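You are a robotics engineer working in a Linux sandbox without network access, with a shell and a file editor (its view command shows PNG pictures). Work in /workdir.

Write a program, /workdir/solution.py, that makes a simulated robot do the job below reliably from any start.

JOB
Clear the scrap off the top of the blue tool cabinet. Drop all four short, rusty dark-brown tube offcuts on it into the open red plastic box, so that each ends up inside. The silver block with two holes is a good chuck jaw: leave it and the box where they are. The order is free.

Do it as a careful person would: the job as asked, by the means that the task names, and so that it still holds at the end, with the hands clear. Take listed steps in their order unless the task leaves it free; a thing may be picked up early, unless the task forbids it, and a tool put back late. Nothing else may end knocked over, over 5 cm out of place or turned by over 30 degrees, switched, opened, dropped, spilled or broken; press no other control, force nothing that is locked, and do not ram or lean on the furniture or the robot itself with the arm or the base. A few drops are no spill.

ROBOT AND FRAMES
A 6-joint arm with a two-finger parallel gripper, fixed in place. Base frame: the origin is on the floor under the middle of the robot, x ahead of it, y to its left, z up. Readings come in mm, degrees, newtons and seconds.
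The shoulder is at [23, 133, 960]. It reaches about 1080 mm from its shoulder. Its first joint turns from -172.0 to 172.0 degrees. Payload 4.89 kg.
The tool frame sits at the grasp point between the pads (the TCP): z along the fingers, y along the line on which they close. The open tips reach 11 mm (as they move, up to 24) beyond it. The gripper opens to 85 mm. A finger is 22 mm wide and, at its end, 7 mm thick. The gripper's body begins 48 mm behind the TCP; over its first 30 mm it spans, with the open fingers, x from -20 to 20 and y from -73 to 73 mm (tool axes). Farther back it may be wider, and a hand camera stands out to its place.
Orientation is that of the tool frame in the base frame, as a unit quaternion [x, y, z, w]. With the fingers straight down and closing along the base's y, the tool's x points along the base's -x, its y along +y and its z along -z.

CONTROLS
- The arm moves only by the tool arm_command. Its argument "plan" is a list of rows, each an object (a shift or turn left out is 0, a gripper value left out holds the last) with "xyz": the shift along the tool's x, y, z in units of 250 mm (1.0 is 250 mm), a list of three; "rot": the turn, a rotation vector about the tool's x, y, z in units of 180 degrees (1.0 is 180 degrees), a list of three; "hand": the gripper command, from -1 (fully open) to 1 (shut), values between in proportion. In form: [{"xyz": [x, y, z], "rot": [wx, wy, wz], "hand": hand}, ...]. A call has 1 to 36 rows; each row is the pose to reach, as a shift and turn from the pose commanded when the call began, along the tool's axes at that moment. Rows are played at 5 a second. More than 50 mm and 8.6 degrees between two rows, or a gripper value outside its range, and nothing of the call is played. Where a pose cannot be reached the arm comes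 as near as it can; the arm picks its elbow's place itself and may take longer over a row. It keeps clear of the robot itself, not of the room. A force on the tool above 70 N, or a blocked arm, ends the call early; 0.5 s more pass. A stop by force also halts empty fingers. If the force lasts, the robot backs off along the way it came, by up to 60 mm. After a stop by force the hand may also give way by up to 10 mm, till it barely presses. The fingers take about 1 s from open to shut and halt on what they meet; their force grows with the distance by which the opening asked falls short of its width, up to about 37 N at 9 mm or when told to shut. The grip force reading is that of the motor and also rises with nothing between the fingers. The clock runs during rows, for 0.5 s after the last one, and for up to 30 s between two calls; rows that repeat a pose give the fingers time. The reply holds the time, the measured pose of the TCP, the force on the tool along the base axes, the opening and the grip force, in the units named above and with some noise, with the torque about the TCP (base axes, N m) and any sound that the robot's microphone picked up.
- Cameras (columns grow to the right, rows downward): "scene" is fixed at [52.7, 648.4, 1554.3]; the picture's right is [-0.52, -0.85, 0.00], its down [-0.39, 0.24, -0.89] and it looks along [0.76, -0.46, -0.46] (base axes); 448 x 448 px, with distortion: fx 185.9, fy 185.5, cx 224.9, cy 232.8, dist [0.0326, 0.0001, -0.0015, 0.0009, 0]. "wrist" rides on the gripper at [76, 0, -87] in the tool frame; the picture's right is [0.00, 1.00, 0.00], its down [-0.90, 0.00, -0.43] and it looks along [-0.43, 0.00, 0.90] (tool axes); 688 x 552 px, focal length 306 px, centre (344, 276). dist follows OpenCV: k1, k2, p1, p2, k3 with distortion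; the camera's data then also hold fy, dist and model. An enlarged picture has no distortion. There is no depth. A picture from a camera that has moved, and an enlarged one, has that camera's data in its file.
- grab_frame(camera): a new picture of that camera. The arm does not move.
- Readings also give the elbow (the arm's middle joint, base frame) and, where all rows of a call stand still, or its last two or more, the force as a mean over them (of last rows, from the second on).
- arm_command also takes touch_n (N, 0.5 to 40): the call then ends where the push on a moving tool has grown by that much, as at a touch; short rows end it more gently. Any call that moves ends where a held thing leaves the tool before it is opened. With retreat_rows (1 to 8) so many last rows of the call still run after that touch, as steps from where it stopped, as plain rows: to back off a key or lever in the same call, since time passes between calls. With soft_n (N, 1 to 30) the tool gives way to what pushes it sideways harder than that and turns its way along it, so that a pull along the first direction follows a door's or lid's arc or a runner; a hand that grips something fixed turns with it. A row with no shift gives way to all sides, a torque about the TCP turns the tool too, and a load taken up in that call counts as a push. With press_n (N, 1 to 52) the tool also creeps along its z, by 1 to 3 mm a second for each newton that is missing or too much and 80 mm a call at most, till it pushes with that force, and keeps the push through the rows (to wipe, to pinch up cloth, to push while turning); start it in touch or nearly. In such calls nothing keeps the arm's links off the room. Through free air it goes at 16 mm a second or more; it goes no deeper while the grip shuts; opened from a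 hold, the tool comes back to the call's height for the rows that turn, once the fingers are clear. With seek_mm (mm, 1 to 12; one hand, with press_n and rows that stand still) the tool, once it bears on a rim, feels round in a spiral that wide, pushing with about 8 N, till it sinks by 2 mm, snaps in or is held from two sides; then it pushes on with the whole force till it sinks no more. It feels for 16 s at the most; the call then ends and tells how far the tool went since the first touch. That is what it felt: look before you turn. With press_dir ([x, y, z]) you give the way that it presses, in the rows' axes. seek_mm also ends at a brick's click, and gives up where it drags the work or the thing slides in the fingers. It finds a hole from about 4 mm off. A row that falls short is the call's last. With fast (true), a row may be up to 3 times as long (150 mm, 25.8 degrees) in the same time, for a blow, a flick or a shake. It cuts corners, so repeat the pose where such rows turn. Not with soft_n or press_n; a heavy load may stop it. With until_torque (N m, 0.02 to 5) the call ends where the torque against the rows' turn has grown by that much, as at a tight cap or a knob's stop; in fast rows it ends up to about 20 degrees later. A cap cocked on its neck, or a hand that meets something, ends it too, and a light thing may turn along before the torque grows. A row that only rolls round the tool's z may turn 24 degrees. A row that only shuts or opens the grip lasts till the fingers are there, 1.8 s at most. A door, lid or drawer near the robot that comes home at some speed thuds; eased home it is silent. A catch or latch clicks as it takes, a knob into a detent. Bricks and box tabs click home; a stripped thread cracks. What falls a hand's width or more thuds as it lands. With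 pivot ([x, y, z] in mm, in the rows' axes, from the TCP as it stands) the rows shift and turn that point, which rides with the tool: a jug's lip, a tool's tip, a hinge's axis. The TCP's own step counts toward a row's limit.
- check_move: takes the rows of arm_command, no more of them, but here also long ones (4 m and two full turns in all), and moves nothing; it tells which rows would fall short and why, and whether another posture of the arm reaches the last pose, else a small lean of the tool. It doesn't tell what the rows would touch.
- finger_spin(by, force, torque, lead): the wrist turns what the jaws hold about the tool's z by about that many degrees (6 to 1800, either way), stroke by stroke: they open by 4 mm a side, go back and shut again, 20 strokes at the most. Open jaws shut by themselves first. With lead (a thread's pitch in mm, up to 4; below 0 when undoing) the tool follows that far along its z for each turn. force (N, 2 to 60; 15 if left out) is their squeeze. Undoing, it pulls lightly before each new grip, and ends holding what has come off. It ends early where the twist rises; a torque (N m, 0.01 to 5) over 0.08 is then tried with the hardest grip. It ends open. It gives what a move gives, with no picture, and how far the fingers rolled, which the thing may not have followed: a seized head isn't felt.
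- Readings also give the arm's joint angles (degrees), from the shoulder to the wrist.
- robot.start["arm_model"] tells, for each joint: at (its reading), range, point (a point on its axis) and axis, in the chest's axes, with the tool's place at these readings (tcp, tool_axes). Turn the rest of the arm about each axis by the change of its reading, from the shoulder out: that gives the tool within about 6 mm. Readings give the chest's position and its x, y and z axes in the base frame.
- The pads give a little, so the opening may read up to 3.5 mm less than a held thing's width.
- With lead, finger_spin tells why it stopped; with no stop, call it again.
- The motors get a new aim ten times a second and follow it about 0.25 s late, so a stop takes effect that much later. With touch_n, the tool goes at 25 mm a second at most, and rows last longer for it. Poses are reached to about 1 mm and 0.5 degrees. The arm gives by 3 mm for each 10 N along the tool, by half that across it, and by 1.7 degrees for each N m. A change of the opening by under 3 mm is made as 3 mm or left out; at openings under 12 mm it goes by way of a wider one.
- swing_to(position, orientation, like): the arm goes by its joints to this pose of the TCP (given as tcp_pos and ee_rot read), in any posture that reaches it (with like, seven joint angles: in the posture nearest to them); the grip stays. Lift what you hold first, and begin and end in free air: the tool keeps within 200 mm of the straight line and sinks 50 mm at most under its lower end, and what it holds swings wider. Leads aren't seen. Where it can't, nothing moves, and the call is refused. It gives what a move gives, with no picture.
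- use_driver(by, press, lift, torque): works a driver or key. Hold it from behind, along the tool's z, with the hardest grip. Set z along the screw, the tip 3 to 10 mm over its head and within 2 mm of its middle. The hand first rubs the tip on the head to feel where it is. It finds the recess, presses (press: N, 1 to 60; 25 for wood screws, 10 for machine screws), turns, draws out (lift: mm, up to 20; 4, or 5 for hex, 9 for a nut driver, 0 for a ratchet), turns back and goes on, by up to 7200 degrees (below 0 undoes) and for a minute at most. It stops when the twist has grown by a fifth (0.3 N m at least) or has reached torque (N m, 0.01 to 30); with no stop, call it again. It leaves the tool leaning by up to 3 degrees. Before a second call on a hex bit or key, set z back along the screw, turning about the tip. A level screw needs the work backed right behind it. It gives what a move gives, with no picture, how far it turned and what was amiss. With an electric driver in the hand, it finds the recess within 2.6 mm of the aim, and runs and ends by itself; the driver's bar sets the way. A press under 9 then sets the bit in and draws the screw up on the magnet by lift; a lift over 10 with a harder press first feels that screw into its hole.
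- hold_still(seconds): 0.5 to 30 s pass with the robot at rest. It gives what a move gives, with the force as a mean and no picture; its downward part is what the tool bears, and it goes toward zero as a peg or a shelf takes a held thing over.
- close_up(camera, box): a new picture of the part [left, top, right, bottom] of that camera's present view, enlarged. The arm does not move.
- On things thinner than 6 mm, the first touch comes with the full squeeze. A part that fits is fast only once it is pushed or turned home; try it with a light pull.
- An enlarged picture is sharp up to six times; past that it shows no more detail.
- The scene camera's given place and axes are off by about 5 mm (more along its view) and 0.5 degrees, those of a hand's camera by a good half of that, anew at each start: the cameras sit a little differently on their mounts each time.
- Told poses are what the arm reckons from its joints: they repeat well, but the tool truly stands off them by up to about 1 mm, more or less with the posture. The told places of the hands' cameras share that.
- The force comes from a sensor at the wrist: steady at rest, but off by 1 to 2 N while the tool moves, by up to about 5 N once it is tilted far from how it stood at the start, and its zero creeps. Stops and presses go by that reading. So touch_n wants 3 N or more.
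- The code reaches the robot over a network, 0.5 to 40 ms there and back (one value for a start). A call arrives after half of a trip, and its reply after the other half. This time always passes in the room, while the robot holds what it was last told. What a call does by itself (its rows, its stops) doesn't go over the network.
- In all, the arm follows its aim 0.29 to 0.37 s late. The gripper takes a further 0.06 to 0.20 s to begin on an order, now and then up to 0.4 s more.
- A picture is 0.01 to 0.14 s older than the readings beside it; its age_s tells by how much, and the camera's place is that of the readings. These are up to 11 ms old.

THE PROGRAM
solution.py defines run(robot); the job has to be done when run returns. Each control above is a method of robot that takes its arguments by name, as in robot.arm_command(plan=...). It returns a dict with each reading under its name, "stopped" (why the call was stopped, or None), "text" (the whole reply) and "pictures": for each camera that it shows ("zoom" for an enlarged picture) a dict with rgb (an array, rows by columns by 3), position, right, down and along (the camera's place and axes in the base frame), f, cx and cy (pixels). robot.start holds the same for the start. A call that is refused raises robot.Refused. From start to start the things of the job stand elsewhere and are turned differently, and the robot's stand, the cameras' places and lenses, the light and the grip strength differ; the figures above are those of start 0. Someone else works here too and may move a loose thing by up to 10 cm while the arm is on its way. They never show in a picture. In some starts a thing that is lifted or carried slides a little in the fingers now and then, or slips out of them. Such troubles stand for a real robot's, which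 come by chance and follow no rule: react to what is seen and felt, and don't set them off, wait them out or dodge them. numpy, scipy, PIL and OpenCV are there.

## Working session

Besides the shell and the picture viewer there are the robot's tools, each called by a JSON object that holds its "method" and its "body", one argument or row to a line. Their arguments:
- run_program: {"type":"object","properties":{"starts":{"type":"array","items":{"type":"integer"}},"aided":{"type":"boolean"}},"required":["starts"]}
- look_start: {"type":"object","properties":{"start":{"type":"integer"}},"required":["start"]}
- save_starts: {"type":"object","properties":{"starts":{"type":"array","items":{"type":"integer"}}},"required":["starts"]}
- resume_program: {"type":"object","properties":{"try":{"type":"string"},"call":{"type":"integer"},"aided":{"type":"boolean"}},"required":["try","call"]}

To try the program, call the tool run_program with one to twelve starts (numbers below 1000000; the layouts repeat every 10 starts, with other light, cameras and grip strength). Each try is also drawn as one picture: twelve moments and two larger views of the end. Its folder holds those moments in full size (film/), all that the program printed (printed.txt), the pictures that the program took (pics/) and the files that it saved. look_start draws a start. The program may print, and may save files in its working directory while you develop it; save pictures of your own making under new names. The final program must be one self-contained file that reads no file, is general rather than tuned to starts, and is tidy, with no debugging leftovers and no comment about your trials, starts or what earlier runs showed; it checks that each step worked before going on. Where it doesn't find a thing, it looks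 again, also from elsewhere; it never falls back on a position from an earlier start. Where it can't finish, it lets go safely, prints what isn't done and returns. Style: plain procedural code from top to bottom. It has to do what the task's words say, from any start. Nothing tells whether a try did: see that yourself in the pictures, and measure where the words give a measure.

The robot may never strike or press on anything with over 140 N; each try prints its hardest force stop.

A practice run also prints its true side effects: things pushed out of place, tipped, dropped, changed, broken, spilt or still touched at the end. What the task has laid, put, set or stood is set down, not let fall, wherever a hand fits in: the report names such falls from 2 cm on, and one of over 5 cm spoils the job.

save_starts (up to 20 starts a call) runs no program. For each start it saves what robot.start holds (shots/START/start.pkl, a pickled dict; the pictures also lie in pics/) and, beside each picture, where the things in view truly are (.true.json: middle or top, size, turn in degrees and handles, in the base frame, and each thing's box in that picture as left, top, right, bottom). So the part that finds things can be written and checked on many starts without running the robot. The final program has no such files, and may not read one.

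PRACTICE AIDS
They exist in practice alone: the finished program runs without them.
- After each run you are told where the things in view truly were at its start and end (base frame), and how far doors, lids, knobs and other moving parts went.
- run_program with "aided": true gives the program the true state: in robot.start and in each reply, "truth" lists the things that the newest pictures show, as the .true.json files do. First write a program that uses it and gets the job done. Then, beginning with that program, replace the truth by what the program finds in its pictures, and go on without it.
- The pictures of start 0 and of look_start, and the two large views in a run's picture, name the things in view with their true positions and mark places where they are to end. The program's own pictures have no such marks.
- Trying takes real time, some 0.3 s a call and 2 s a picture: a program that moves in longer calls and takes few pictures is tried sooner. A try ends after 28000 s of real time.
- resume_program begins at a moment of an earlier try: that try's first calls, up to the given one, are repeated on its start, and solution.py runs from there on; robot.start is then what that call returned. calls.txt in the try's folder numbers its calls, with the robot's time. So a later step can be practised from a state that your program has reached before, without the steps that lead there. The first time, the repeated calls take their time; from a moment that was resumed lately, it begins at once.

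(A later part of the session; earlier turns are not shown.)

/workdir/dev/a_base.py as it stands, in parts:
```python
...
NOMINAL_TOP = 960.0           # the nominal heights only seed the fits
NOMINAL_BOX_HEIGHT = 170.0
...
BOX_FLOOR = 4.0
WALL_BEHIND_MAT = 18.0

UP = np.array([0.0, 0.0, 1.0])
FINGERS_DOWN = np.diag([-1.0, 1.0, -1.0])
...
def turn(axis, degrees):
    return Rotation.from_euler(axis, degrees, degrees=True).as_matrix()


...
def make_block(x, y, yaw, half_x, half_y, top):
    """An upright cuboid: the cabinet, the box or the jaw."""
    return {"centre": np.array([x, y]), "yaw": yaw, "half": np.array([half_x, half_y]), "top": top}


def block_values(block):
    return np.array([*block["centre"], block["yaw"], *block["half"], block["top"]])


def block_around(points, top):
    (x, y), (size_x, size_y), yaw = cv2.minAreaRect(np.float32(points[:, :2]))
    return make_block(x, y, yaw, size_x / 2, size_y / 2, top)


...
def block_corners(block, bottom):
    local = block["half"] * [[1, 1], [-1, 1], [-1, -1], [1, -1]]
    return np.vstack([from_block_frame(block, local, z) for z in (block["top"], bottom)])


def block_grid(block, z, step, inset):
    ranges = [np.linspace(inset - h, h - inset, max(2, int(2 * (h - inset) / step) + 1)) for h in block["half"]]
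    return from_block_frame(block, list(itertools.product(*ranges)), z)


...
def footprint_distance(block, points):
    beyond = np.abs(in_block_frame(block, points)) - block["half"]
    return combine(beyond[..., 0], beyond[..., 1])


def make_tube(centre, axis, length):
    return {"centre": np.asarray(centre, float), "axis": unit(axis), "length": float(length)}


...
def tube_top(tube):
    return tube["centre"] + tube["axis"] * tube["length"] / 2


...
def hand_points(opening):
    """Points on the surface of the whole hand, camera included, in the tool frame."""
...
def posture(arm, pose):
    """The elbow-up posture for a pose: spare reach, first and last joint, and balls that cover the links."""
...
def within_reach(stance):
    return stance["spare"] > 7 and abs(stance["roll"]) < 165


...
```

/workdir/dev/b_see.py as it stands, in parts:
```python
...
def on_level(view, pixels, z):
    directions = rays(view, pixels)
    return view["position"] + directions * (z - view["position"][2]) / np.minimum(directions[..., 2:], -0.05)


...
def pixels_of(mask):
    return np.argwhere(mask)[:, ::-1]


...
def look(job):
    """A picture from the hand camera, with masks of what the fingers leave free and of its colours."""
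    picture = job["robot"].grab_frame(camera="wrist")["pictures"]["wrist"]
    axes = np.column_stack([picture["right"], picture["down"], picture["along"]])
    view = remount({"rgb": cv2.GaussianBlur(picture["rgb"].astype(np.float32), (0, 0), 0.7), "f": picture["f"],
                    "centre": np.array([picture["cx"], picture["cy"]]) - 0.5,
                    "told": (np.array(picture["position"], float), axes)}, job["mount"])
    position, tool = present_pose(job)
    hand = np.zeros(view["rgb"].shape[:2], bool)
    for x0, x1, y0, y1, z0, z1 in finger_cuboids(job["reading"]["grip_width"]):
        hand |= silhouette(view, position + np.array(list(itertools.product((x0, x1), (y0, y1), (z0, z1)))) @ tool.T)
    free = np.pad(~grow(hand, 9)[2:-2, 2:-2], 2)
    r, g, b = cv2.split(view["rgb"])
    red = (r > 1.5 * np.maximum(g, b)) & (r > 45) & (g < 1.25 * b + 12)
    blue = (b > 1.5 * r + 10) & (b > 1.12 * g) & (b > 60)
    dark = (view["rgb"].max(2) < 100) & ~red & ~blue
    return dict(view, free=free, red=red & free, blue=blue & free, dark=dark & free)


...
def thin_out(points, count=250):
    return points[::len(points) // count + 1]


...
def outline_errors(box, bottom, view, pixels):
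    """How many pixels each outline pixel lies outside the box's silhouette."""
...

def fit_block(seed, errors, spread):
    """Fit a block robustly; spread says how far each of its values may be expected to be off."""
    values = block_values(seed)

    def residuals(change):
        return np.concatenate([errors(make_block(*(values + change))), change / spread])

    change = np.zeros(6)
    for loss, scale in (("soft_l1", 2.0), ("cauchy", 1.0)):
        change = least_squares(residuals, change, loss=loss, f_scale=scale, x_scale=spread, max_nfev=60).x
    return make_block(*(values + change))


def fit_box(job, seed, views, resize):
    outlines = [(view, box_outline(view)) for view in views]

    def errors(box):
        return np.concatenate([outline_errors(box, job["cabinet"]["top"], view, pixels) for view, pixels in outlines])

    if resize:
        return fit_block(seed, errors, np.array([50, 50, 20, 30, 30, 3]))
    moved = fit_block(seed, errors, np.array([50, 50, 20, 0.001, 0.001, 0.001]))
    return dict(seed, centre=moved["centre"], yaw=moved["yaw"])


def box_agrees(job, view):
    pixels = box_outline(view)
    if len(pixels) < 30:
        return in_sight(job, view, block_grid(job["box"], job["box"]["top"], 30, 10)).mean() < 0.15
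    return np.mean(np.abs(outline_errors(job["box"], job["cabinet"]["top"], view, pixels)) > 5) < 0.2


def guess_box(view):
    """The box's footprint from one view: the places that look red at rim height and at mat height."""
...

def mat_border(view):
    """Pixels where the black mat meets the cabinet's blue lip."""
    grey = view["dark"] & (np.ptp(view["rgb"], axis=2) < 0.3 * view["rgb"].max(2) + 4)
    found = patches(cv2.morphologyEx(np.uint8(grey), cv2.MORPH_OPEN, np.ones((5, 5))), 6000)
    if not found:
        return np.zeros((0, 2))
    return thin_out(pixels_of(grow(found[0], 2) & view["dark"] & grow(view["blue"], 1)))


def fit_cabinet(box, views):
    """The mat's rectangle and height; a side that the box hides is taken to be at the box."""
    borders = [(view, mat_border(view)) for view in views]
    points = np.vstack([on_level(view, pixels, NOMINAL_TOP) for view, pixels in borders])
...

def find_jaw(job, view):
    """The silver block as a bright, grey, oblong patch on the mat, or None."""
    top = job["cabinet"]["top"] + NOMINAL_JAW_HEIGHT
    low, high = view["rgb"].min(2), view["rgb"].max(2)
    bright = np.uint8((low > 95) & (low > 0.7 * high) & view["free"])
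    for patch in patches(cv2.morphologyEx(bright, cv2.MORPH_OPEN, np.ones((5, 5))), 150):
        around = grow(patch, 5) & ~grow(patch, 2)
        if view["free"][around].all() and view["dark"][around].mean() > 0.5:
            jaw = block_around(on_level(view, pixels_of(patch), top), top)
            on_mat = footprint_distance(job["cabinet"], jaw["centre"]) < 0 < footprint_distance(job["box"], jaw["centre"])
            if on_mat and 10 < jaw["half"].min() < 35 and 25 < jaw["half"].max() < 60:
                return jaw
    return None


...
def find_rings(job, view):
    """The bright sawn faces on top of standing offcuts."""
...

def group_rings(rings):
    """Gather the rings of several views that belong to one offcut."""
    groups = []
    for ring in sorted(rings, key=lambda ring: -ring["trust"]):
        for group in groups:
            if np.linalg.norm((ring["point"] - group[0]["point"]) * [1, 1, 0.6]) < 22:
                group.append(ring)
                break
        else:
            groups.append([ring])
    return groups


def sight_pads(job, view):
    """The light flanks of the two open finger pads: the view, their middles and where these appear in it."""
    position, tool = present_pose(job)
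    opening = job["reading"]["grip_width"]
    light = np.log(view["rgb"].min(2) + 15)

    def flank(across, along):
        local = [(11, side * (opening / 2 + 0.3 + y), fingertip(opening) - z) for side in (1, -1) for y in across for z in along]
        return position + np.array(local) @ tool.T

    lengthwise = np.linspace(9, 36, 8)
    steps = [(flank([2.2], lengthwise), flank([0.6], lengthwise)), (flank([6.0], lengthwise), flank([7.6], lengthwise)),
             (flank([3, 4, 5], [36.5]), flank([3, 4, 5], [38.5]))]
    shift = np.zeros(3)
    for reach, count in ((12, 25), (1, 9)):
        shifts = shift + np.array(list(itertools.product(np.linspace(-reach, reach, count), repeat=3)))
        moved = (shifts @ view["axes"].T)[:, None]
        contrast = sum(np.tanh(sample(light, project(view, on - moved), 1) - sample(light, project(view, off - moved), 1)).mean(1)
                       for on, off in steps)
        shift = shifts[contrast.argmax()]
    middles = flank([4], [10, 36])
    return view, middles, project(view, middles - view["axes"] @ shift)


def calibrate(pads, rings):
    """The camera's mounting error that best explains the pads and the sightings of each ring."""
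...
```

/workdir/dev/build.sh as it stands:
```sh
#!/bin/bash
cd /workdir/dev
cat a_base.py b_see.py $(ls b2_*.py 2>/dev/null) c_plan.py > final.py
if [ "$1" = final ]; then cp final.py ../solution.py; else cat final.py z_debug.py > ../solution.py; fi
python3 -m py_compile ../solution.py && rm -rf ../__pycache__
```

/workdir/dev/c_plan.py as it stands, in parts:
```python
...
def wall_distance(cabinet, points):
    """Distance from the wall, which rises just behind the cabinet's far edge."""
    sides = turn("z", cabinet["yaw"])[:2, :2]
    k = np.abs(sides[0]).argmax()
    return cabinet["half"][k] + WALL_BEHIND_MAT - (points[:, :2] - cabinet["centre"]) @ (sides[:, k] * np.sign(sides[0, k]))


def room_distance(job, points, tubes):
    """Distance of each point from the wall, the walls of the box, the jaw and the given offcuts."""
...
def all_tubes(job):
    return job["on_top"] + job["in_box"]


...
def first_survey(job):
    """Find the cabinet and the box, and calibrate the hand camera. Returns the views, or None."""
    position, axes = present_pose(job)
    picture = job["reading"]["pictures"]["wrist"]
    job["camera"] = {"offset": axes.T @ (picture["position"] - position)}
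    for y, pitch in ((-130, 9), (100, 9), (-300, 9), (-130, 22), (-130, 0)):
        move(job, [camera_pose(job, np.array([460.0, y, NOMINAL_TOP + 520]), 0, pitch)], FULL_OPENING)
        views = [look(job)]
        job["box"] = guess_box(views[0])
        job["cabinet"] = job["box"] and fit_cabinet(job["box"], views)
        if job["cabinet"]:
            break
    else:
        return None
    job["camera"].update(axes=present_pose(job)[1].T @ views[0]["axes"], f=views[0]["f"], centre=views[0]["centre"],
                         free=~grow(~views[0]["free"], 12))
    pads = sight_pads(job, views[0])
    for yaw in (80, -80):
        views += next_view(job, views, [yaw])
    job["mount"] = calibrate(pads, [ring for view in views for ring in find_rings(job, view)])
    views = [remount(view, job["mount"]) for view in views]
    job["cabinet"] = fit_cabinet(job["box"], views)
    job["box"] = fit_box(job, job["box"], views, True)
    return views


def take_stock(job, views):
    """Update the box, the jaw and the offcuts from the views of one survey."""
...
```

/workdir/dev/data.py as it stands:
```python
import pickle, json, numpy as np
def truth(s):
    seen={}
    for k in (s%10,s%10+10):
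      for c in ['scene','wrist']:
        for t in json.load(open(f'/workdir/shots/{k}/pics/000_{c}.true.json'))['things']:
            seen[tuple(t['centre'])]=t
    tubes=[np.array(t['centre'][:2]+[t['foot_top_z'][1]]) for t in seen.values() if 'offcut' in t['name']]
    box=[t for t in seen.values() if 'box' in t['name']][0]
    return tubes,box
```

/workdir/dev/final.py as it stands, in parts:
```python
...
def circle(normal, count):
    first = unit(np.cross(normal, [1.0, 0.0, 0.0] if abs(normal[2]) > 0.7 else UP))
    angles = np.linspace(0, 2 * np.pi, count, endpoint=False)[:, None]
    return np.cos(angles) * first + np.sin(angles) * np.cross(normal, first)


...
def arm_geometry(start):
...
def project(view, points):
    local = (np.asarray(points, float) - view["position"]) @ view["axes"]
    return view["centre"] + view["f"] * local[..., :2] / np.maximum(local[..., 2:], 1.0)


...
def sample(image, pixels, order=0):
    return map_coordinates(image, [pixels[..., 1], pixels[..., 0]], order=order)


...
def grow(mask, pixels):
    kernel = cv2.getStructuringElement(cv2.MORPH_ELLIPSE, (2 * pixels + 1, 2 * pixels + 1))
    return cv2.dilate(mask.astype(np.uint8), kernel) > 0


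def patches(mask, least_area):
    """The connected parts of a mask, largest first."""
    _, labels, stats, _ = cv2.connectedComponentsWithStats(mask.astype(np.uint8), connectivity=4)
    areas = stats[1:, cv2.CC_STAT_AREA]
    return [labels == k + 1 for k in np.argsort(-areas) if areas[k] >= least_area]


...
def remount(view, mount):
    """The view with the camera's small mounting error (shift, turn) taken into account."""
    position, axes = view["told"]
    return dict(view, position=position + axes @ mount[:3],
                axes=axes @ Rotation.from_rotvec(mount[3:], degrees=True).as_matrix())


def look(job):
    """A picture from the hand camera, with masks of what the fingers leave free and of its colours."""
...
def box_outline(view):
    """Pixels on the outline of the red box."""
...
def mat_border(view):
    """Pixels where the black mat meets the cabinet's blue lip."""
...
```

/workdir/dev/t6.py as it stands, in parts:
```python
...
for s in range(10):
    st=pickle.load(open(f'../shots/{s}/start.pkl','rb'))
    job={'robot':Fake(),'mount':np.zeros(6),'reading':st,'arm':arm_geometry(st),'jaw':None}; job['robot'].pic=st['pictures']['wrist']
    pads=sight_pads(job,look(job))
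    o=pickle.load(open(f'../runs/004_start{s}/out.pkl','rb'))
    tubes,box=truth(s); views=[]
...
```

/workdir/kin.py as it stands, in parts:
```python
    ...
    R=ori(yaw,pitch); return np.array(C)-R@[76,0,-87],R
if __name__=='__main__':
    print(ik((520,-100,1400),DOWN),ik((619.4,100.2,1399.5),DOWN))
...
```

View /workdir/runs/007_start0/film.png

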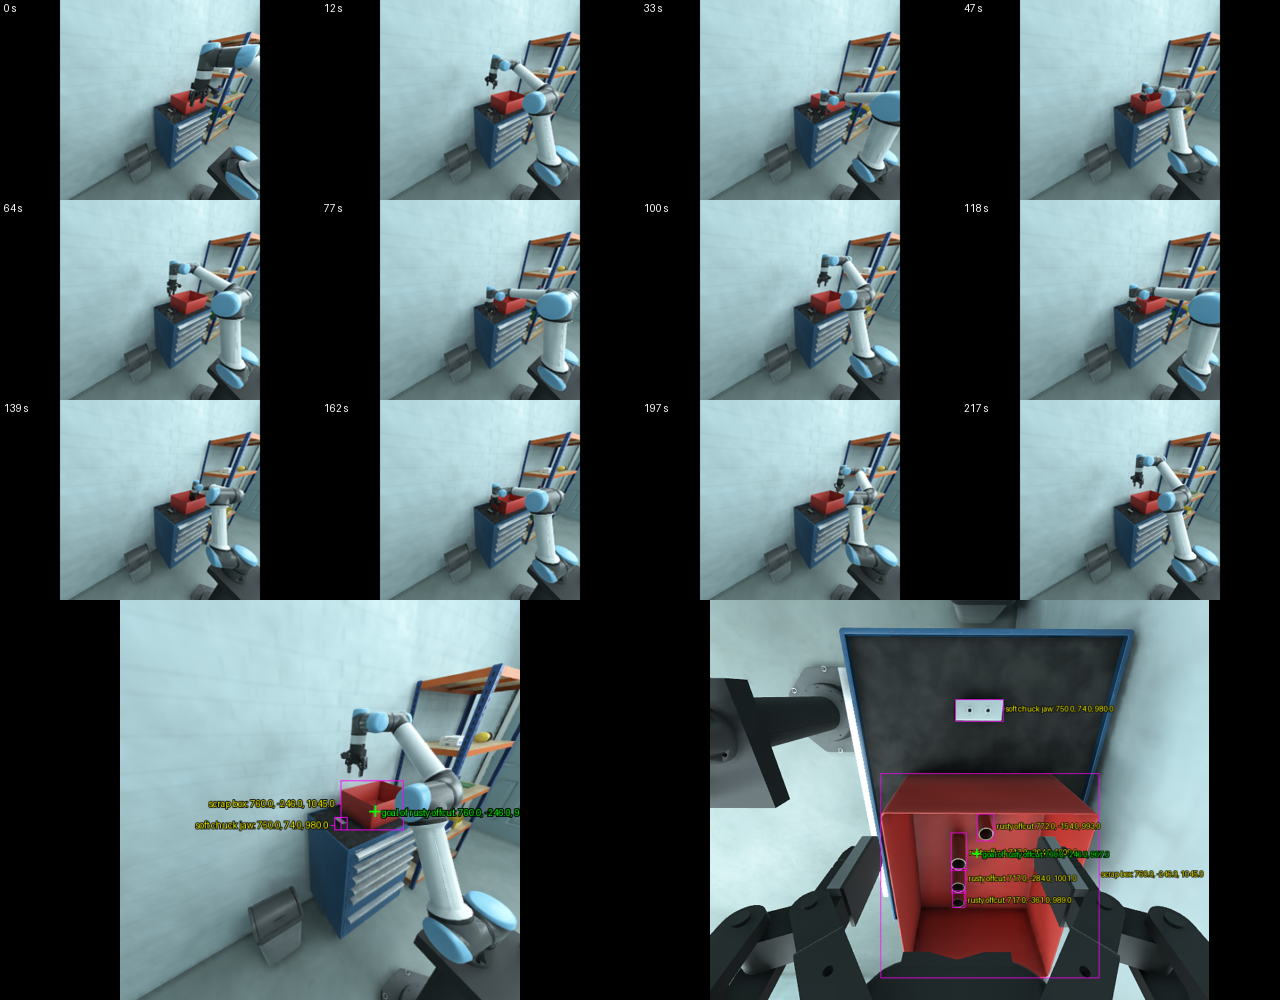

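```bash
cd /workdir/dev; cat > replay.py <<'E'
"""helpers: rebuild views from a run's log.pkl"""
exec(open('/workdir/dev/final.py').read())
import pickle, glob, time
np.set_printoptions(precision=1,suppress=True,linewidth=200)
class Fake:
    def grab_frame(self,camera): return self.r
def load(d):
    start,log,snaps=pickle.load(open(f'/workdir/runs/{d}/log.pkl','rb'))
    return start,log,snaps
def views_of(d,mount=None,upto=None,only=None):
    start,log,snaps=load(d)
    job={'robot':Fake(),'mount':np.zeros(6) if mount is None else mount,'reading':start,'arm':arm_geometry(start),'jaw':None,'lifted':0,'on_top':[],'in_box':[]}
    views=[]
    for k,(name,kw,r) in enumerate(log,1):
        if name=='grab_frame':
            if only and k not in only: continue
            job['robot'].r=r; v=look(job); v['call']=k; v['reading']=job['reading']; views.append(v)
            if upto and len(views)>=upto: break
        elif 'tcp_pos' in r: job['reading']=r
    return job,views,snaps
def save(name,ims,cols=3):
    ims=[np.clip(i,0,255).astype(np.uint8) for i in ims]
    while len(ims)%cols: ims.append(np.zeros_like(ims[0]))
    cv2.imwrite('/workdir/pics/'+name+'.png',np.vstack([np.hstack(ims[k:k+cols]) for k in range(0,len(ims),cols)])[:,:,::-1])
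E
python3 - <<'E'
exec(open('replay.py').read())
job,views,snaps=views_of('007_start2',upto=3)
ims=[]
for v in views:
    im=v['rgb'].copy()
    for p in mat_border(v): cv2.circle(im,tuple(map(int,p)),2,(255,255,0),-1)
    for p in box_outline(v): cv2.circle(im,tuple(map(int,p)),1,(0,255,0),-1)
    ims.append(im)
save('a',ims)
E
```

```text
(no output)
```

View /workdir/pics/a.png

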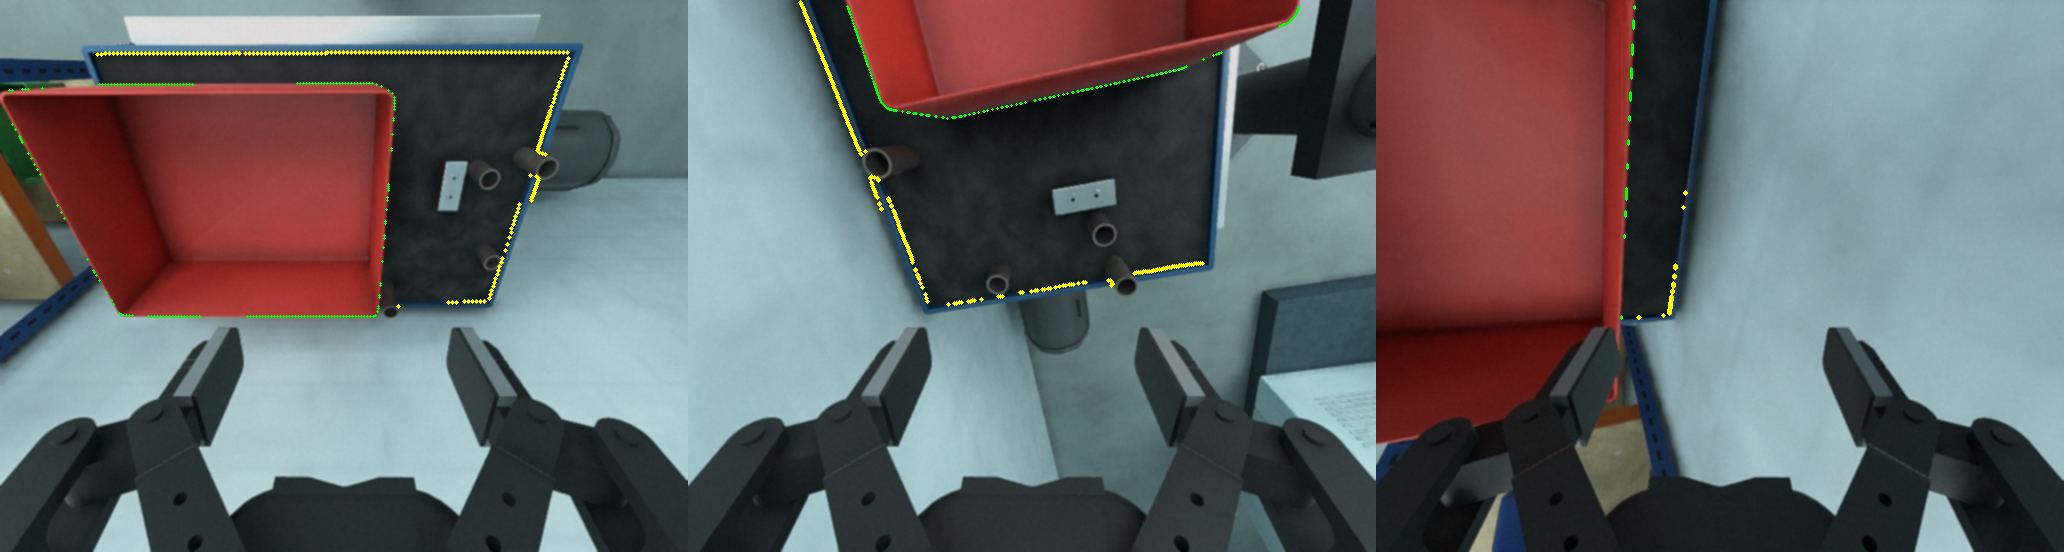

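```bash
cd /workdir/dev; cat > t7.py <<'E'
exec(open('replay.py').read())
def mat_mask(view):
    grey = view["dark"] & (np.ptp(view["rgb"], axis=2) < 0.3 * view["rgb"].max(2) + 4)
    found = patches(cv2.morphologyEx(np.uint8(grey), cv2.MORPH_OPEN, np.ones((5, 5))), 6000)
    return found[0] if found else np.zeros_like(grey)
def mat_height(cabinet, views):
    grains=[]
    for view in views:
        light=np.log(view["rgb"].mean(2)+10)
        grain=cv2.GaussianBlur(light,(0,0),1.2)-cv2.GaussianBlur(light,(0,0),5)
        grains.append((grain, ~grow(~mat_mask(view)|(np.abs(grain)>0.12),8)))
    levels=NOMINAL_TOP+np.arange(-60,61.)
    sc=[]
    for z in levels:
        grid=block_grid(cabinet,z,4,0) if not sc else np.column_stack([grid[:,:2],np.full(len(grid),z)])
        px=[project(v,grid) for v in views]
        val=[sample(g,p,1)*sample(m,p) for (g,m),p in zip(grains,px)]
        num=den1=den2=0
        for a,b in itertools.combinations(val,2):
            both=(a!=0)&(b!=0); num+=a@b; den1+=(a*a)@both; den2+=(b*b)@both
        sc.append(num/np.sqrt(den1*den2+1e-9))
    sc=np.array(sc); return levels[sc.argmax()],sc.max(),np.sort(sc[np.abs(levels-levels[sc.argmax()])>15])[-1]
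for d in ['007_start0','007_start2','007_start5']:
    job,views,snaps=views_of(d,upto=3); m=snaps[0][1]['mount']; views=[remount(v,m) for v in views]
    t=time.time(); print(d,m,mat_height(snaps[0][1]['cabinet'],views),time.time()-t)
for s in (12,19,13,8,11):
    views,j,tubes=pickle.load(open(f'../runs/005_start{s}/views.pkl','rb'))
    print(s,j['mount'],j['cabinet']['top'],mat_height(j['cabinet'],views))
E
python3 t7.py
```

```text
007_start0 [ 0.7 -0.4 -1.3 -0.1  0.  -0.1] (np.float64(959.0), np.float32(0.5882552), np.float32(0.34409305)) 0.8541028499603271
007_start2 [ 0.1 -1.7 -5.4 -0.  -0.2 -0. ] (np.float64(963.0), np.float32(0.75582194), np.float32(0.45321193)) 0.6938228607177734
007_start5 [ 0.4 -0.4 -8.1 -0.1 -0.  -0.2] (np.float64(962.0), np.float32(0.51455945), np.float32(0.26310787)) 0.882673978805542
12 [ 0.8 -0.4 -4.6 -0.1  0.2 -0. ] 960.5653259824765 (np.float64(962.0), np.float32(0.6047712), np.float32(0.30019125))
19 [-1.8  1.7 -1.1 -0.2 -0.1  0.1] 957.6130107109476 (np.float64(962.0), np.float32(0.8200946), np.float32(0.38449705))
13 [ 1.8 -1.8 -1.7 -0.4 -0.1  0. ] 963.9185976574555 (np.float64(964.0), np.float32(0.5452309), np.float32(0.33968136))
8 [-1.2 -0.2 -3.7  0.  -0.1 -0.2] 959.4400330974529 (np.float64(960.0), np.float32(0.6708619), np.float32(0.40863007))
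11 [-1.5 -2.9  9.3 -0.1  0.1  0.2] 961.9178930013376 (np.float64(959.0), np.float32(0.61885417), np.float32(0.29699704))
```

```bash
cd /workdir/dev; python3 - <<'E'
s=open('b_see.py').read()
def rep(a,b,new):
    global s
    i=s.index(a); j=s.index(b,i); s=s[:i]+new+s[j:]
rep('def fit_block(','def box_agrees','''def fit_block(seed, errors, spread):
    """Fit a block to errors in pixels, ignoring outliers; spread says how far each of its values may be off."""
    values = block_values(seed)

    def residuals(change, tolerance):
        misses = errors(make_block(*(values + change * spread)))
        return np.concatenate([0.3 * tolerance * np.sign(misses) * np.sqrt(np.log1p((misses / tolerance) ** 2)), change])

    change = np.zeros(6)
    for tolerance in (20.0, 4.0, 1.0):
        change = least_squares(residuals, change, args=(tolerance,), diff_step=1e-4, max_nfev=40).x
    return make_block(*(values + change * spread))


def fit_box(job, seed, views, resize):
    outlines = [(view, box_outline(view)) for view in views]

    def errors(box):
        return np.concatenate([outline_errors(box, job["cabinet"]["top"], view, pixels) for view, pixels in outlines])

    return fit_block(seed, errors, np.array([50, 50, 20, 30, 30, 1.5] if resize else [30, 30, 10, 0, 0, 0]))


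''')
s=s.replace("diff_step=1e-4, ","")
rep('def mat_border(','def find_jaw','''def mat_mask(view):
    grey = view["dark"] & (np.ptp(view["rgb"], axis=2) < 0.3 * view["rgb"].max(2) + 4)
    found = patches(cv2.morphologyEx(np.uint8(grey), cv2.MORPH_OPEN, np.ones((5, 5))), 6000)
    return found[0] if found else np.zeros_like(grey)


def mat_height(cabinet, views):
    """The level at which the mottling of the black mat coincides in the views."""
    grains = []
    for view in views:
        light = np.log(view["rgb"].mean(2) + 10)
        grain = cv2.GaussianBlur(light, (0, 0), 1.2) - cv2.GaussianBlur(light, (0, 0), 5)
        grains.append(grain * ~grow(~mat_mask(view) | (np.abs(grain) > 0.12), 8))
    grid = block_grid(cabinet, 0.0, 4, 0)
    best, best_match = cabinet["top"], 0.3
    for level in cabinet["top"] + np.arange(-60.0, 61.0):
        values = [sample(grain, project(view, grid + level * UP), 1) for view, grain in zip(views, grains)]
        sums = sum(np.array([a @ b, (a * a) @ (b != 0), (b * b) @ (a != 0)]) for a, b in itertools.combinations(values, 2))
        match = sums[0] / np.sqrt(sums[1] * sums[2] + 0.01)
        if match > best_match:
            best, best_match = level, match
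    return best


def fit_cabinet(box, views, top):
    """The mat's rectangle, from where it meets the blue lip; a side that the box hides is taken to be at the box."""
    points, scales = [], []
    for view in views:
        border = thin_out(pixels_of(grow(mat_mask(view), 2) & view["dark"] & grow(view["blue"], 1)))
        points += list(on_level(view, border, top))
        scales += [view["f"] / (view["position"][2] - top)] * len(border)
    if len(points) < 80:
        return None
    points, scales = np.array(points), np.array(scales)
    seed = block_around(np.vstack([points, block_corners(box, top)]), top)
    return fit_block(seed, lambda cabinet: footprint_distance(cabinet, points) * scales, np.array([50, 50, 20, 30, 30, 0]))


''')
rep('def group_rings(','def sight_pads','''def ring_miss(ring, point):
    """How badly a point fits a ring, whose direction is known better than its distance; up to 1 it fits."""
    eye = ring["view"]["position"]
    sight = ring["point"] - eye
    along = (point - eye) @ sight / (sight @ sight)
    return np.hypot(np.linalg.norm(point - eye - along * sight) / 13, (along - 1) / 0.13)


def group_rings(rings):
    """Gather the rings of several views that belong to one offcut."""
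    groups = []
    for ring in sorted(rings, key=lambda ring: -ring["trust"]):
        misses = [min(ring_miss(ring, group[0]["point"]), ring_miss(group[0], ring["point"])) for group in groups]
        if misses and min(misses) < 1:
            groups[int(np.argmin(misses))].append(ring)
        else:
            groups.append([ring])
    return groups


''')
open('b_see.py','w').write(s)
s=open('c_plan.py').read()
s=s.replace('fit_cabinet(job["box"], views)\n        if','fit_cabinet(job["box"], views, NOMINAL_TOP)\n        if')
s=s.replace('''    job["cabinet"] = fit_cabinet(job["box"], views)
    job["box"] = fit_box(job, job["box"], views, True)''','''    top = mat_height(job["cabinet"], views)
    job["cabinet"] = fit_cabinet(job["box"], views, top)
    job["box"] = fit_box(job, dict(job["box"], top=top + NOMINAL_BOX_HEIGHT), views, True)''')
open('c_plan.py','w').write(s)
E
./build.sh
cat > t8.py <<'E'
exec(open('replay.py').read())
from data import truth
import sys
def first(job,views):
    job['box']=guess_box(views[0]); job['cabinet']=fit_cabinet(job['box'],views[:1],NOMINAL_TOP)
    job['reading']=views[0]['reading']
    pads=sight_pads(job,views[0])
    job['mount']=calibrate(pads,[g for v in views for g in find_rings(job,v)])
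    views=[remount(v,job['mount']) for v in views]
    top=mat_height(job['cabinet'],views)
    job['cabinet']=fit_cabinet(job['box'],views,top)
    job['box']=fit_box(job,dict(job['box'],top=top+170),views,True)
    return views
def report(s,job):
    tubes,box=truth(s)
    b=block_values(job['box']); c=job['cabinet']
    print(s,'top',c['top'],'wall',round(wall_distance(c,np.array([[0,0.,0]]))[0],1),'half',np.sort(c['half']),'box err',b[:2]-box['centre'][:2],round((b[2]-box['yaw']+45)%90-45,1),np.sort(b[3:5]),b[5].round(1),'tubes',*[min((tube_top(t)-q for q in tubes),key=np.linalg.norm) for t in all_tubes(job)], 'jaw' if job['jaw'] else 'NOJAW')
if __name__=='__main__':
  for d in sys.argv[1:]:
    job,views,snaps=views_of(d,upto=3); views=first(job,views); take_stock(job,views); report(int(d.split('start')[1]),job)
E
python3 t8.py 007_start0 007_start2 007_start5
python3 - <<'E'
__name__='x'
exec(open('/workdir/dev/t8.py').read())
for s in range(10):
    st=pickle.load(open(f'../shots/{s}/start.pkl','rb'))
    job={'robot':Fake(),'mount':np.zeros(6),'reading':st,'arm':arm_geometry(st),'jaw':None}; views=[]
    for r,c in pickle.load(open(f'../runs/004_start{s}/out.pkl','rb')):
        job['reading']=r; job['robot'].r={'pictures':{'wrist':c}}; views.append(dict(look(job),reading=r))
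    try:
        views=first(job,views); take_stock(job,views); report(s,job)
    except Exception as e: print(s,repr(e))
E
```

```text
0 top 960.0 wall 996.9 half [219.5 330.4] box err [-1.3  0.1] -0.1 [147.5 198.7] 1132.6 tubes [-0.2 -0.1 -0.3] [-0.5  0.4  0.2] [-0.6  0.6 -0. ] [-0.5  0.2  0.8] jaw
2 top 963.0 wall 911.3 half [226.6 329.3] box err [0.9 0.3] 0.2 [149.3 200.1] 1130.9 tubes [-0.  -0.2  1.7] [-0.9 -0.7  3.4] [-0.7  0.4  2. ] [-0.2 -0.7  1.9] jaw
5 top 962.0 wall 947.0 half [219.3 330.5] box err [-2.   0.1] -0.2 [147.  197.6] 1133.8 tubes [-0.1 -0.4  2. ] [ 0.4 -0.6  1.9] [-0.8 -1.5  3. ] [-0.3 -0.9  2.1] jaw
0 top 959.0 wall 997.3 half [220.  330.7] box err [-0.8 -1. ] -0.2 [150.2 199.6] 1129.6 tubes [-0.1 -0.7 -0.8] [-0.8 -0.1 -0.5] [-0.4 -0.2 -0.2] [-0.3  0.1 -0. ] jaw
1 top 961.0 wall 998.0 half [219.6 331.9] box err [ 1. -1.] 0.1 [149.1 200.1] 1132.1 tubes [ 0.6 -0.3  2. ] [ 0.5 -0.6  2.6] [-2.3 -1.8  5.7] [-10.8  -8.6  16.8] jaw
2 top 961.0 wall 913.2 half [228.2 332.5] box err [ 0.  -0.6] 0.0 [149.4 199.8] 1131.0 tubes [ 0.5 -0.4  0.4] [ 0.4 -0.3  0.5] [ 0.2 -0.7  0.9] [ 0.1 -0.1  1. ] jaw
3 top 964.0 wall 994.2 half [217.9 329.6] box err [-2.  3.] 0.0 [146.8 199. ] 1134.3 tubes [-0.5  1.2  2.9] [-0.2  0.8  3.3] [-1.3  0.8  3.8] [-7.3  1.7  8.6] jaw
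4 top 961.0 wall 898.9 half [221.4 332.6] box err [-0.8 -0.3] -0.0 [149.3 199.4] 1132.4 tubes [-0.3  0.   2. ] [-0.2 -0.3  1.9] [-0.1 -0.2  1.8] [-0.9 -0.   2.7] jaw
5 top 962.0 wall 945.0 half [218.7 329.6] box err [-1.4  0.1] -0.0 [148.3 199.2] 1131.2 tubes [-0.4 -0.3  1.1] [ 0.3 -1.   1.7] [-1.4 -1.7  2. ] [-0.8 -1.2  1.6] jaw
6 top 961.0 wall 947.0 half [219.6 330.9] box err [-0.2  1.1] 0.3 [148.7 199.1] 1131.3 tubes [ 0.4  1.6 -0.5] [0.2 1.6 0.8] [-0.2  1.5  1.1] [-1.4  0.   3.4] jaw
7 top 958.0 wall 997.2 half [219.2 332.3] box err [0.9 1.1] -0.1 [148.2 198. ] 1129.8 tubes [ 0.8  0.6 -1.4] [ 0.3  1.1 -0.4] [ 0.4  0.9 -0.1] [ 0.1  1.3 -0.3] jaw
8 top 959.0 wall 948.1 half [220.8 330.1] box err [-0.8 -1.5] -0.5 [149.1 200.4] 1129.1 tubes [-0.3 -0.2 -0.7] [-0.1  0.1 -0.9] [-0.1 -0.8 -0.9] [-0.9 -0.8  1.6] jaw
9 top 964.0 wall 944.7 half [218.8 330.6] box err [-1.5  1.2] 0.4 [149.4 199.4] 1132.7 tubes [-1.4  0.7  3.1] [-1.2  0.3  3. ] [-0.8  0.2  3.6] [-1.4  0.6  2.4] jaw
```

```bash
cd /workdir/dev; python3 - <<'E'
exec(open('replay.py').read())
job,views,snaps=views_of('007_start2',upto=3)
v=views[1]
print(v['rgb'][60,125:150].round().astype(int).tolist())
print(v['rgb'][220,190:215].round().astype(int).tolist())
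v=views[2]
print(v['rgb'][100,312:335].round().astype(int).tolist())
v=views[0]
print(v['rgb'][296:312,430].round().astype(int).tolist())
E
```

```text
[[69, 87, 90], [63, 80, 83], [58, 73, 76], [53, 66, 68], [48, 60, 62], [46, 56, 59], [45, 55, 57], [43, 52, 55], [40, 50, 54], [38, 49, 55], [37, 50, 59], [35, 52, 66], [33, 53, 72], [31, 54, 74], [31, 55, 77], [34, 58, 81], [39, 63, 86], [39, 63, 84], [28, 51, 70], [13, 33, 50], [6, 24, 39], [8, 24, 37], [9, 24, 35], [12, 23, 31], [15, 22, 27]]
[[93, 116, 120], [86, 107, 111], [77, 97, 100], [68, 86, 89], [62, 79, 81], [60, 75, 78], [58, 72, 76], [54, 71, 76], [49, 70, 81], [45, 71, 89], [40, 73, 98], [37, 74, 104], [38, 75, 108], [41, 78, 109], [40, 76, 104], [29, 62, 88], [19, 49, 73], [16, 44, 66], [21, 43, 62], [25, 42, 56], [28, 39, 47], [29, 37, 40], [31, 36, 37], [32, 37, 37], [33, 38, 38]]
[[17, 21, 21], [17, 21, 21], [17, 20, 21], [17, 20, 21], [15, 19, 21], [13, 19, 23], [10, 20, 28], [9, 23, 34], [11, 28, 41], [25, 43, 58], [39, 58, 74], [38, 58, 76], [30, 51, 69], [26, 47, 64], [26, 45, 61], [27, 43, 56], [27, 39, 48], [27, 37, 42], [29, 38, 40], [31, 39, 40], [33, 41, 42], [34, 44, 46], [38, 48, 51]]
[[27, 34, 34], [27, 33, 34], [26, 32, 34], [25, 33, 37], [24, 35, 43], [22, 38, 52], [19, 40, 60], [20, 45, 67], [26, 53, 76], [32, 59, 81], [38, 62, 81], [48, 68, 81], [59, 77, 84], [67, 84, 88], [71, 89, 92], [78, 97, 99]]
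```

```bash
cd /workdir/dev; python3 - <<'E'
exec(open('replay.py').read())
for s in range(20):
    st=pickle.load(open(f'../shots/{s}/start.pkl','rb'))
    job={'robot':Fake(),'mount':np.zeros(6),'reading':st}; job['robot'].r=st
    v=look(job); m=mat_mask(v)
    if m.sum()<100: print(s,'no mat'); continue
    c=np.median(v['rgb'][m],0); raw=st['pictures']['wrist']['rgb'].astype(np.float32)
    print(s,c,(c/c.mean()).round(2).tolist(),'p95',np.quantile(v['rgb'][m].max(1),.95).round(),'noise',(raw-cv2.GaussianBlur(raw,(0,0),1.5))[m&~grow(~m,5)].std().round(1),'red',np.median(v['rgb'][v['red']],0),'blue',np.median(v['rgb'][v['blue']],0))
E
```

```text
0 [58.2 67.2 70.8] [0.8899999856948853, 1.0299999713897705, 1.0800000429153442] p95 94.0 noise 2.2 red [249.8  91.8  84.9] blue [ 80.3 132.6 174.6]
1 [54.7 64.1 65.3] [0.8899999856948853, 1.0399999618530273, 1.059999942779541] p95 94.0 noise 3.4 red [199.1  69.6  61.7] blue [ 69.4 118.6 155.6]
2 [41.9 50.8 52.6] [0.8700000047683716, 1.0499999523162842, 1.090000033378601] p95 97.0 noise 2.4 red [105.8  43.2  40.9] blue [ 59.1  92.5 115.4]
3 [53.4 63.8 62.7] [0.8899999856948853, 1.059999942779541, 1.0499999523162842] p95 93.0 noise 3.4 red [205.   73.7  63.3] blue [ 69.3 117.1 146.2]
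4 [51.4 53.8 52.7] [0.9800000190734863, 1.0199999809265137, 1.0] p95 65.0 noise 1.5 red [174.7  57.3  51.1] blue [ 69.5 107.4 137.8]
5 [54.9 61.8 63.3] [0.9100000262260437, 1.0299999713897705, 1.059999942779541] p95 79.0 noise 2.3 red [195.4  68.8  63.4] blue [ 67.7 117.6 155.2]
6 [54.8 63.2 64. ] [0.8999999761581421, 1.0399999618530273, 1.0499999523162842] p95 79.0 noise 1.9 red [208.   77.   70.1] blue [ 72.9 126.9 166.1]
7 [69.3 82.3 86.7] [0.8700000047683716, 1.0399999618530273, 1.090000033378601] p95 99.0 noise 2.7 red [205.7  71.8  65. ] blue [ 61.9 116.1 159.7]
8 [70.9 79.9 80.8] [0.9200000166893005, 1.0299999713897705, 1.0499999523162842] p95 98.0 noise 2.5 red [198.2  68.5  62.2] blue [ 63.  107.  143.7]
9 [48.2 54.4 55.8] [0.9100000262260437, 1.0299999713897705, 1.059999942779541] p95 74.0 noise 1.4 red [214.4  73.7  68.8] blue [ 75.3 125.2 168.2]
10 [48.7 57.4 57.8] [0.8899999856948853, 1.0499999523162842, 1.059999942779541] p95 75.0 noise 1.7 red [200.7  76.8  69.6] blue [ 61.2 109.8 145.8]
11 [54.7 59.8 60.5] [0.9399999976158142, 1.0299999713897705, 1.0399999618530273] p95 74.0 noise 1.5 red [195.1  67.   60.6] blue [ 64.1 109.2 146.5]
12 [64.8 76.6 79.7] [0.8799999952316284, 1.0399999618530273, 1.0800000429153442] p95 97.0 noise 2.8 red [198.6  72.3  66.9] blue [ 64.7 116.7 158.9]
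13 [55.2 62.4 64.5] [0.9100000262260437, 1.0299999713897705, 1.059999942779541] p95 81.0 noise 2.1 red [227.   85.3  79.6] blue [ 69.8 123.1 166.8]
14 [49.  56.1 57.3] [0.8999999761581421, 1.0399999618530273, 1.059999942779541] p95 70.0 noise 2.2 red [161.5  59.6  56.4] blue [ 73.1 122.3 159. ]
15 [48.9 57.8 58.7] [0.8899999856948853, 1.0499999523162842, 1.059999942779541] p95 73.0 noise 1.5 red [183.3  66.8  60.3] blue [ 63.1 112.1 146.2]
16 [52.3 56.7 56. ] [0.949999988079071, 1.0299999713897705, 1.0199999809265137] p95 73.0 noise 1.2 red [194.4  65.4  57.4] blue [ 68.  114.3 148. ]
17 [67.4 77.5 77.7] [0.9100000262260437, 1.0399999618530273, 1.0499999523162842] p95 98.0 noise 2.5 red [166.8  54.3  46.8] blue [ 60.3 102.6 137.9]
18 [43.  51.8 52.7] [0.8700000047683716, 1.0499999523162842, 1.0700000524520874] p95 65.0 noise 1.6 red [117.   44.2  41.4] blue [ 55.1  96.4 129.3]
19 [55.9 60.7 56.9] [0.9700000286102295, 1.0499999523162842, 0.9800000190734863] p95 79.0 noise 1.5 red [189.9  65.6  56.1] blue [ 74.  117.1 144. ]
```

```bash
cd /workdir/dev; python3 - <<'E'
s=open('b_see.py').read()
s=s.replace('''blue = (b > 1.5 * r + 10) & (b > 1.12 * g) & (b > 60)
    dark = (view["rgb"].max(2) < 100) & ~red & ~blue''','''blue = (b > 1.45 * r + 6) & (b > 1.12 * g + 2)
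    dark = (view["rgb"].max(2) < 115) & ~red & ~blue''')
s=s.replace('''        border = thin_out(pixels_of(grow(mat_mask(view), 2) & view["dark"] & grow(view["blue"], 1)))
''','''        border = mat_border(view)
''')
s=s.replace('''def mat_height(''','''def mat_border(view):
    """Pixels where the mat meets the inner side of the cabinet's blue lip."""
    mat = mat_mask(view)
    pixels = pixels_of(grow(mat, 2) & view["dark"] & grow(view["blue"], 1))
    if not len(pixels):
        return pixels
    outward = pixels - pixels_of(mat).mean(0)
    step = 3 * outward / np.linalg.norm(outward, axis=1, keepdims=True).clip(1)
    return thin_out(pixels[sample(view["blue"], pixels + step) & ~sample(view["blue"], pixels - step)])


def mat_height(''')
s=s.replace('''"""The mat's rectangle, from where it meets the blue lip; a side that the box hides is taken to be at the box."""''','''"""The mat's rectangle; a side that the box hides is taken to be at the box."""''')
open('b_see.py','w').write(s)
E
./build.sh
cat > t9.py <<'E'
__name__='x'
exec(open('/workdir/dev/t8.py').read())
def old(s):
    st=pickle.load(open(f'../shots/{s}/start.pkl','rb'))
    job={'robot':Fake(),'mount':np.zeros(6),'reading':st,'arm':arm_geometry(st),'jaw':None,'lifted':0}; views=[]
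    for r,c in pickle.load(open(f'../runs/004_start{s}/out.pkl','rb')):
        job['reading']=r; job['robot'].r={'pictures':{'wrist':c}}; views.append(dict(look(job),reading=r))
    views=first(job,views); take_stock(job,views); return job,views
E
python3 t8.py 007_start0 007_start2 007_start5 | cut -c1-110
python3 - <<'E' | cut -c1-110
exec(open('/workdir/dev/t9.py').read())
J={}
for s in range(10):
    job,views=old(s); report(s,job)
    J[s]={k:v for k,v in job.items() if k not in('robot',)}
    for t in all_tubes(job): t.pop('rings')
    J[s]['reading']={k:job['reading'][k] for k in ('tcp_pos','ee_rot','grip_width')}
pickle.dump(J,open('jobs.pkl','wb'))
E
```

```text
0 top 960.0 wall 995.6 half [218.8 329.2] box err [-1.3  0.1] -0.1 [147.5 198.7] 1132.6 tubes [-0.2 -0.1 -0.2]
2 top 962.0 wall 895.7 half [218.2 329.5] box err [1. 0.] 0.1 [149.3 200.3] 1130.5 tubes [ 0.  -0.2  1.6] [-0.
5 top 962.0 wall 944.9 half [218.1 328.1] box err [-2.   0.1] -0.2 [147.  197.6] 1133.9 tubes [-0.1 -0.3  2. ]
0 top 958.0 wall 997.1 half [219.6 330.2] box err [-0.5 -1.2] -0.2 [150.3 199.8] 1129.0 tubes [-0.  -0.7 -0.9]
1 top 961.0 wall 996.4 half [218.5 329.9] box err [ 1.1 -1. ] 0.1 [149.1 200.1] 1132.0 tubes [ 0.6 -0.3  2.1] 
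2 top 960.0 wall 896.7 half [218.9 329.4] box err [ 0.1 -0.9] 0.0 [149.5 199.9] 1130.7 tubes [ 0.5 -0.4  0.4] 
3 top 963.0 wall 993.7 half [217.5 327.5] box err [-1.8  2.8] -0.0 [147.  199.1] 1133.8 tubes [-0.5  1.2  2.8]
4 top 961.0 wall 896.8 half [219.6 330.4] box err [-0.8 -0.3] -0.0 [149.3 199.4] 1132.4 tubes [-0.4 -0.   2.1]
5 top 962.0 wall 942.8 half [217.  327.6] box err [-1.4  0.1] -0.0 [148.3 199.2] 1131.1 tubes [-0.4 -0.3  1.2]
6 top 960.0 wall 945.4 half [218.4 328.7] box err [-0.1  0.9] 0.3 [148.9 199.1] 1130.9 tubes [ 0.4  1.6 -0.2] 
7 top 959.0 wall 995.1 half [217.8 329.2] box err [0.1 1.7] -0.1 [148.2 197.6] 1130.6 tubes [ 0.7  0.6 -1.6] [
8 top 959.0 wall 946.6 half [219.5 329.8] box err [-0.9 -1.5] -0.5 [149.  200.4] 1129.1 tubes [-0.3 -0.2 -0.8]
9 top 964.0 wall 943.2 half [217.6 328.4] box err [-1.4  1.2] 0.4 [149.4 199.4] 1132.7 tubes [-1.4  0.7  3. ] 
```

```bash
cd /workdir/dev; sed -i 's/WALL_BEHIND_MAT = 18.0/WALL_BEHIND_MAT = 20.0/' a_base.py; ./build.sh; nproc; cat > t10.py <<'E'
exec(open('replay.py').read())
from data import truth
J=pickle.load(open('jobs.pkl','rb'))
def truejob(s):
    job=dict(J[s]); tubes,box=truth(s)
    job['on_top']=[make_tube([t[0],t[1],(t[2]+960)/2],UP,t[2]-960) for t in tubes]; job['in_box']=[]
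    return job
if __name__=='__main__':
  for s,k in ((3,2),(9,0)):
    job=truejob(s); tube=job['on_top'][k]; res=[]
    hands={o:hand_points(o) for o in (46,40)}
    for yaw,tilt,roll,depth,o in itertools.product(range(-180,180,10),range(-56,57,8),(-12,-8,-4,0,4,8,12),(19,8),(46,)):
        axes=turn('z',yaw)@turn('x',roll)@turn('y',-tilt)@FINGERS_DOWN
        pose=(tube_top(tube)-UP*depth,axes)
        st=posture(job['arm'],pose)
        if not within_reach(st): continue
        a=(room_distance(job,st['balls'],[])-st['radii']).min()
        if a<0: continue
        g=room_distance(job,pose[0]+hands[o]@axes.T,[]).min()
        res.append((min(g,a-5),g,a,yaw,tilt,roll,depth,o,st['spare'],st['roll']))
    res.sort(reverse=True)
    print(s)
    for r0 in (0,4,8,12):
        for r in [r for r in res if abs(r[5])==r0][:4]: print('  ',np.array(r))
E
time python3 t10.py
```

```text
2
3
   [ 13.   13.   39.6  10.   24.    0.    8.   46.   69.4 -17.4]
   [ 13.   13.   28.6  10.   24.    0.   19.   46.   73.3 -17.4]
   [  8.6   8.6  39.  -20.   24.    0.    8.   46.   63.1  13.5]
   [  8.6   8.6  28.3 -20.   24.    0.   19.   46.   66.8  13.5]
   [ 12.8  12.8  38.   10.   24.   -4.    8.   46.   71.7 -17.9]
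   [ 12.8  12.8  27.1  10.   24.   -4.   19.   46.   75.5 -17.9]
   [ 10.7  10.7  38.1 -10.   24.   -4.    8.   46.   65.    2.6]
   [ 10.7  10.7  27.5 -10.   24.   -4.   19.   46.   68.8   2.6]
   [ 13.2  13.2  34.9 -10.   24.   -8.    8.   46.   61.9   2.1]
   [ 13.2  13.2  23.9 -10.   24.   -8.   19.   46.   65.6   2.1]
   [ 12.7  12.7  33.7  10.   24.   -8.    8.   46.   74.1 -18.5]
   [ 12.7  12.7  22.7  10.   24.   -8.   19.   46.   77.9 -18.5]
   [ 16.   16.   29.6   0.   24.  -12.    8.   46.   69.2  -9. ]
   [ 13.6  16.   18.6   0.   24.  -12.   19.   46.   72.9  -9. ]
   [ 13.5  13.5  32.4 -10.   24.  -12.    8.   46.   58.9   1.5]
   [ 13.5  13.5  21.4 -10.   24.  -12.   19.   46.   62.6   1.5]
9
   [  6.1   6.1  14.6 -40.    0.    0.   19.   46.   23.2  15.6]
   [  6.1   6.1  14.6 -40.    0.    0.    8.   46.   19.3  15.6]
   [  5.3   5.3  30.9 -50.    8.    0.   19.   46.   53.7  26.3]
   [  5.3   5.3  30.9 -50.    8.    0.    8.   46.   49.9  26.3]
   [   7.7    7.7   16.3  130.   -24.     4.     8.    46.    98.6 -153.7]
   [   7.3    7.3   14.7 -130.   -16.     4.     8.    46.    65.1  101.7]
   [  6.4   6.4  32.  -50.   16.   -4.    8.   46.   70.   26.9]
   [  6.4   6.4  21.5 -50.   16.   -4.   19.   46.   73.6  26.9]
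   [   6.4    6.4   23.7 -120.    -8.     8.     8.    46.    63.4   93.4]
   [   6.4    6.4   17.2 -120.    -8.     8.    19.    46.    67.2   93.4]
   [  6.1   6.1  17.8 -40.    8.   -8.   19.   46.   42.3  17.4]
   [  6.1   6.1  17.8 -40.    8.   -8.    8.   46.   38.5  17.4]
   [   7.6    7.6   26.  -120.     0.    12.     8.    46.    72.5   95.8]
   [   7.6    7.6   19.7 -120.     0.    12.    19.    46.    76.3   95.8]
   [   7.4    7.4   15.  -130.    -8.    12.     8.    46.    83.9  103.9]
   [  5.6   6.6  10.6 -50.   24.  -12.    8.   46.   80.8  26.1]
real	0m5.483s
user	0m5.546s
sys	0m0.056s
```

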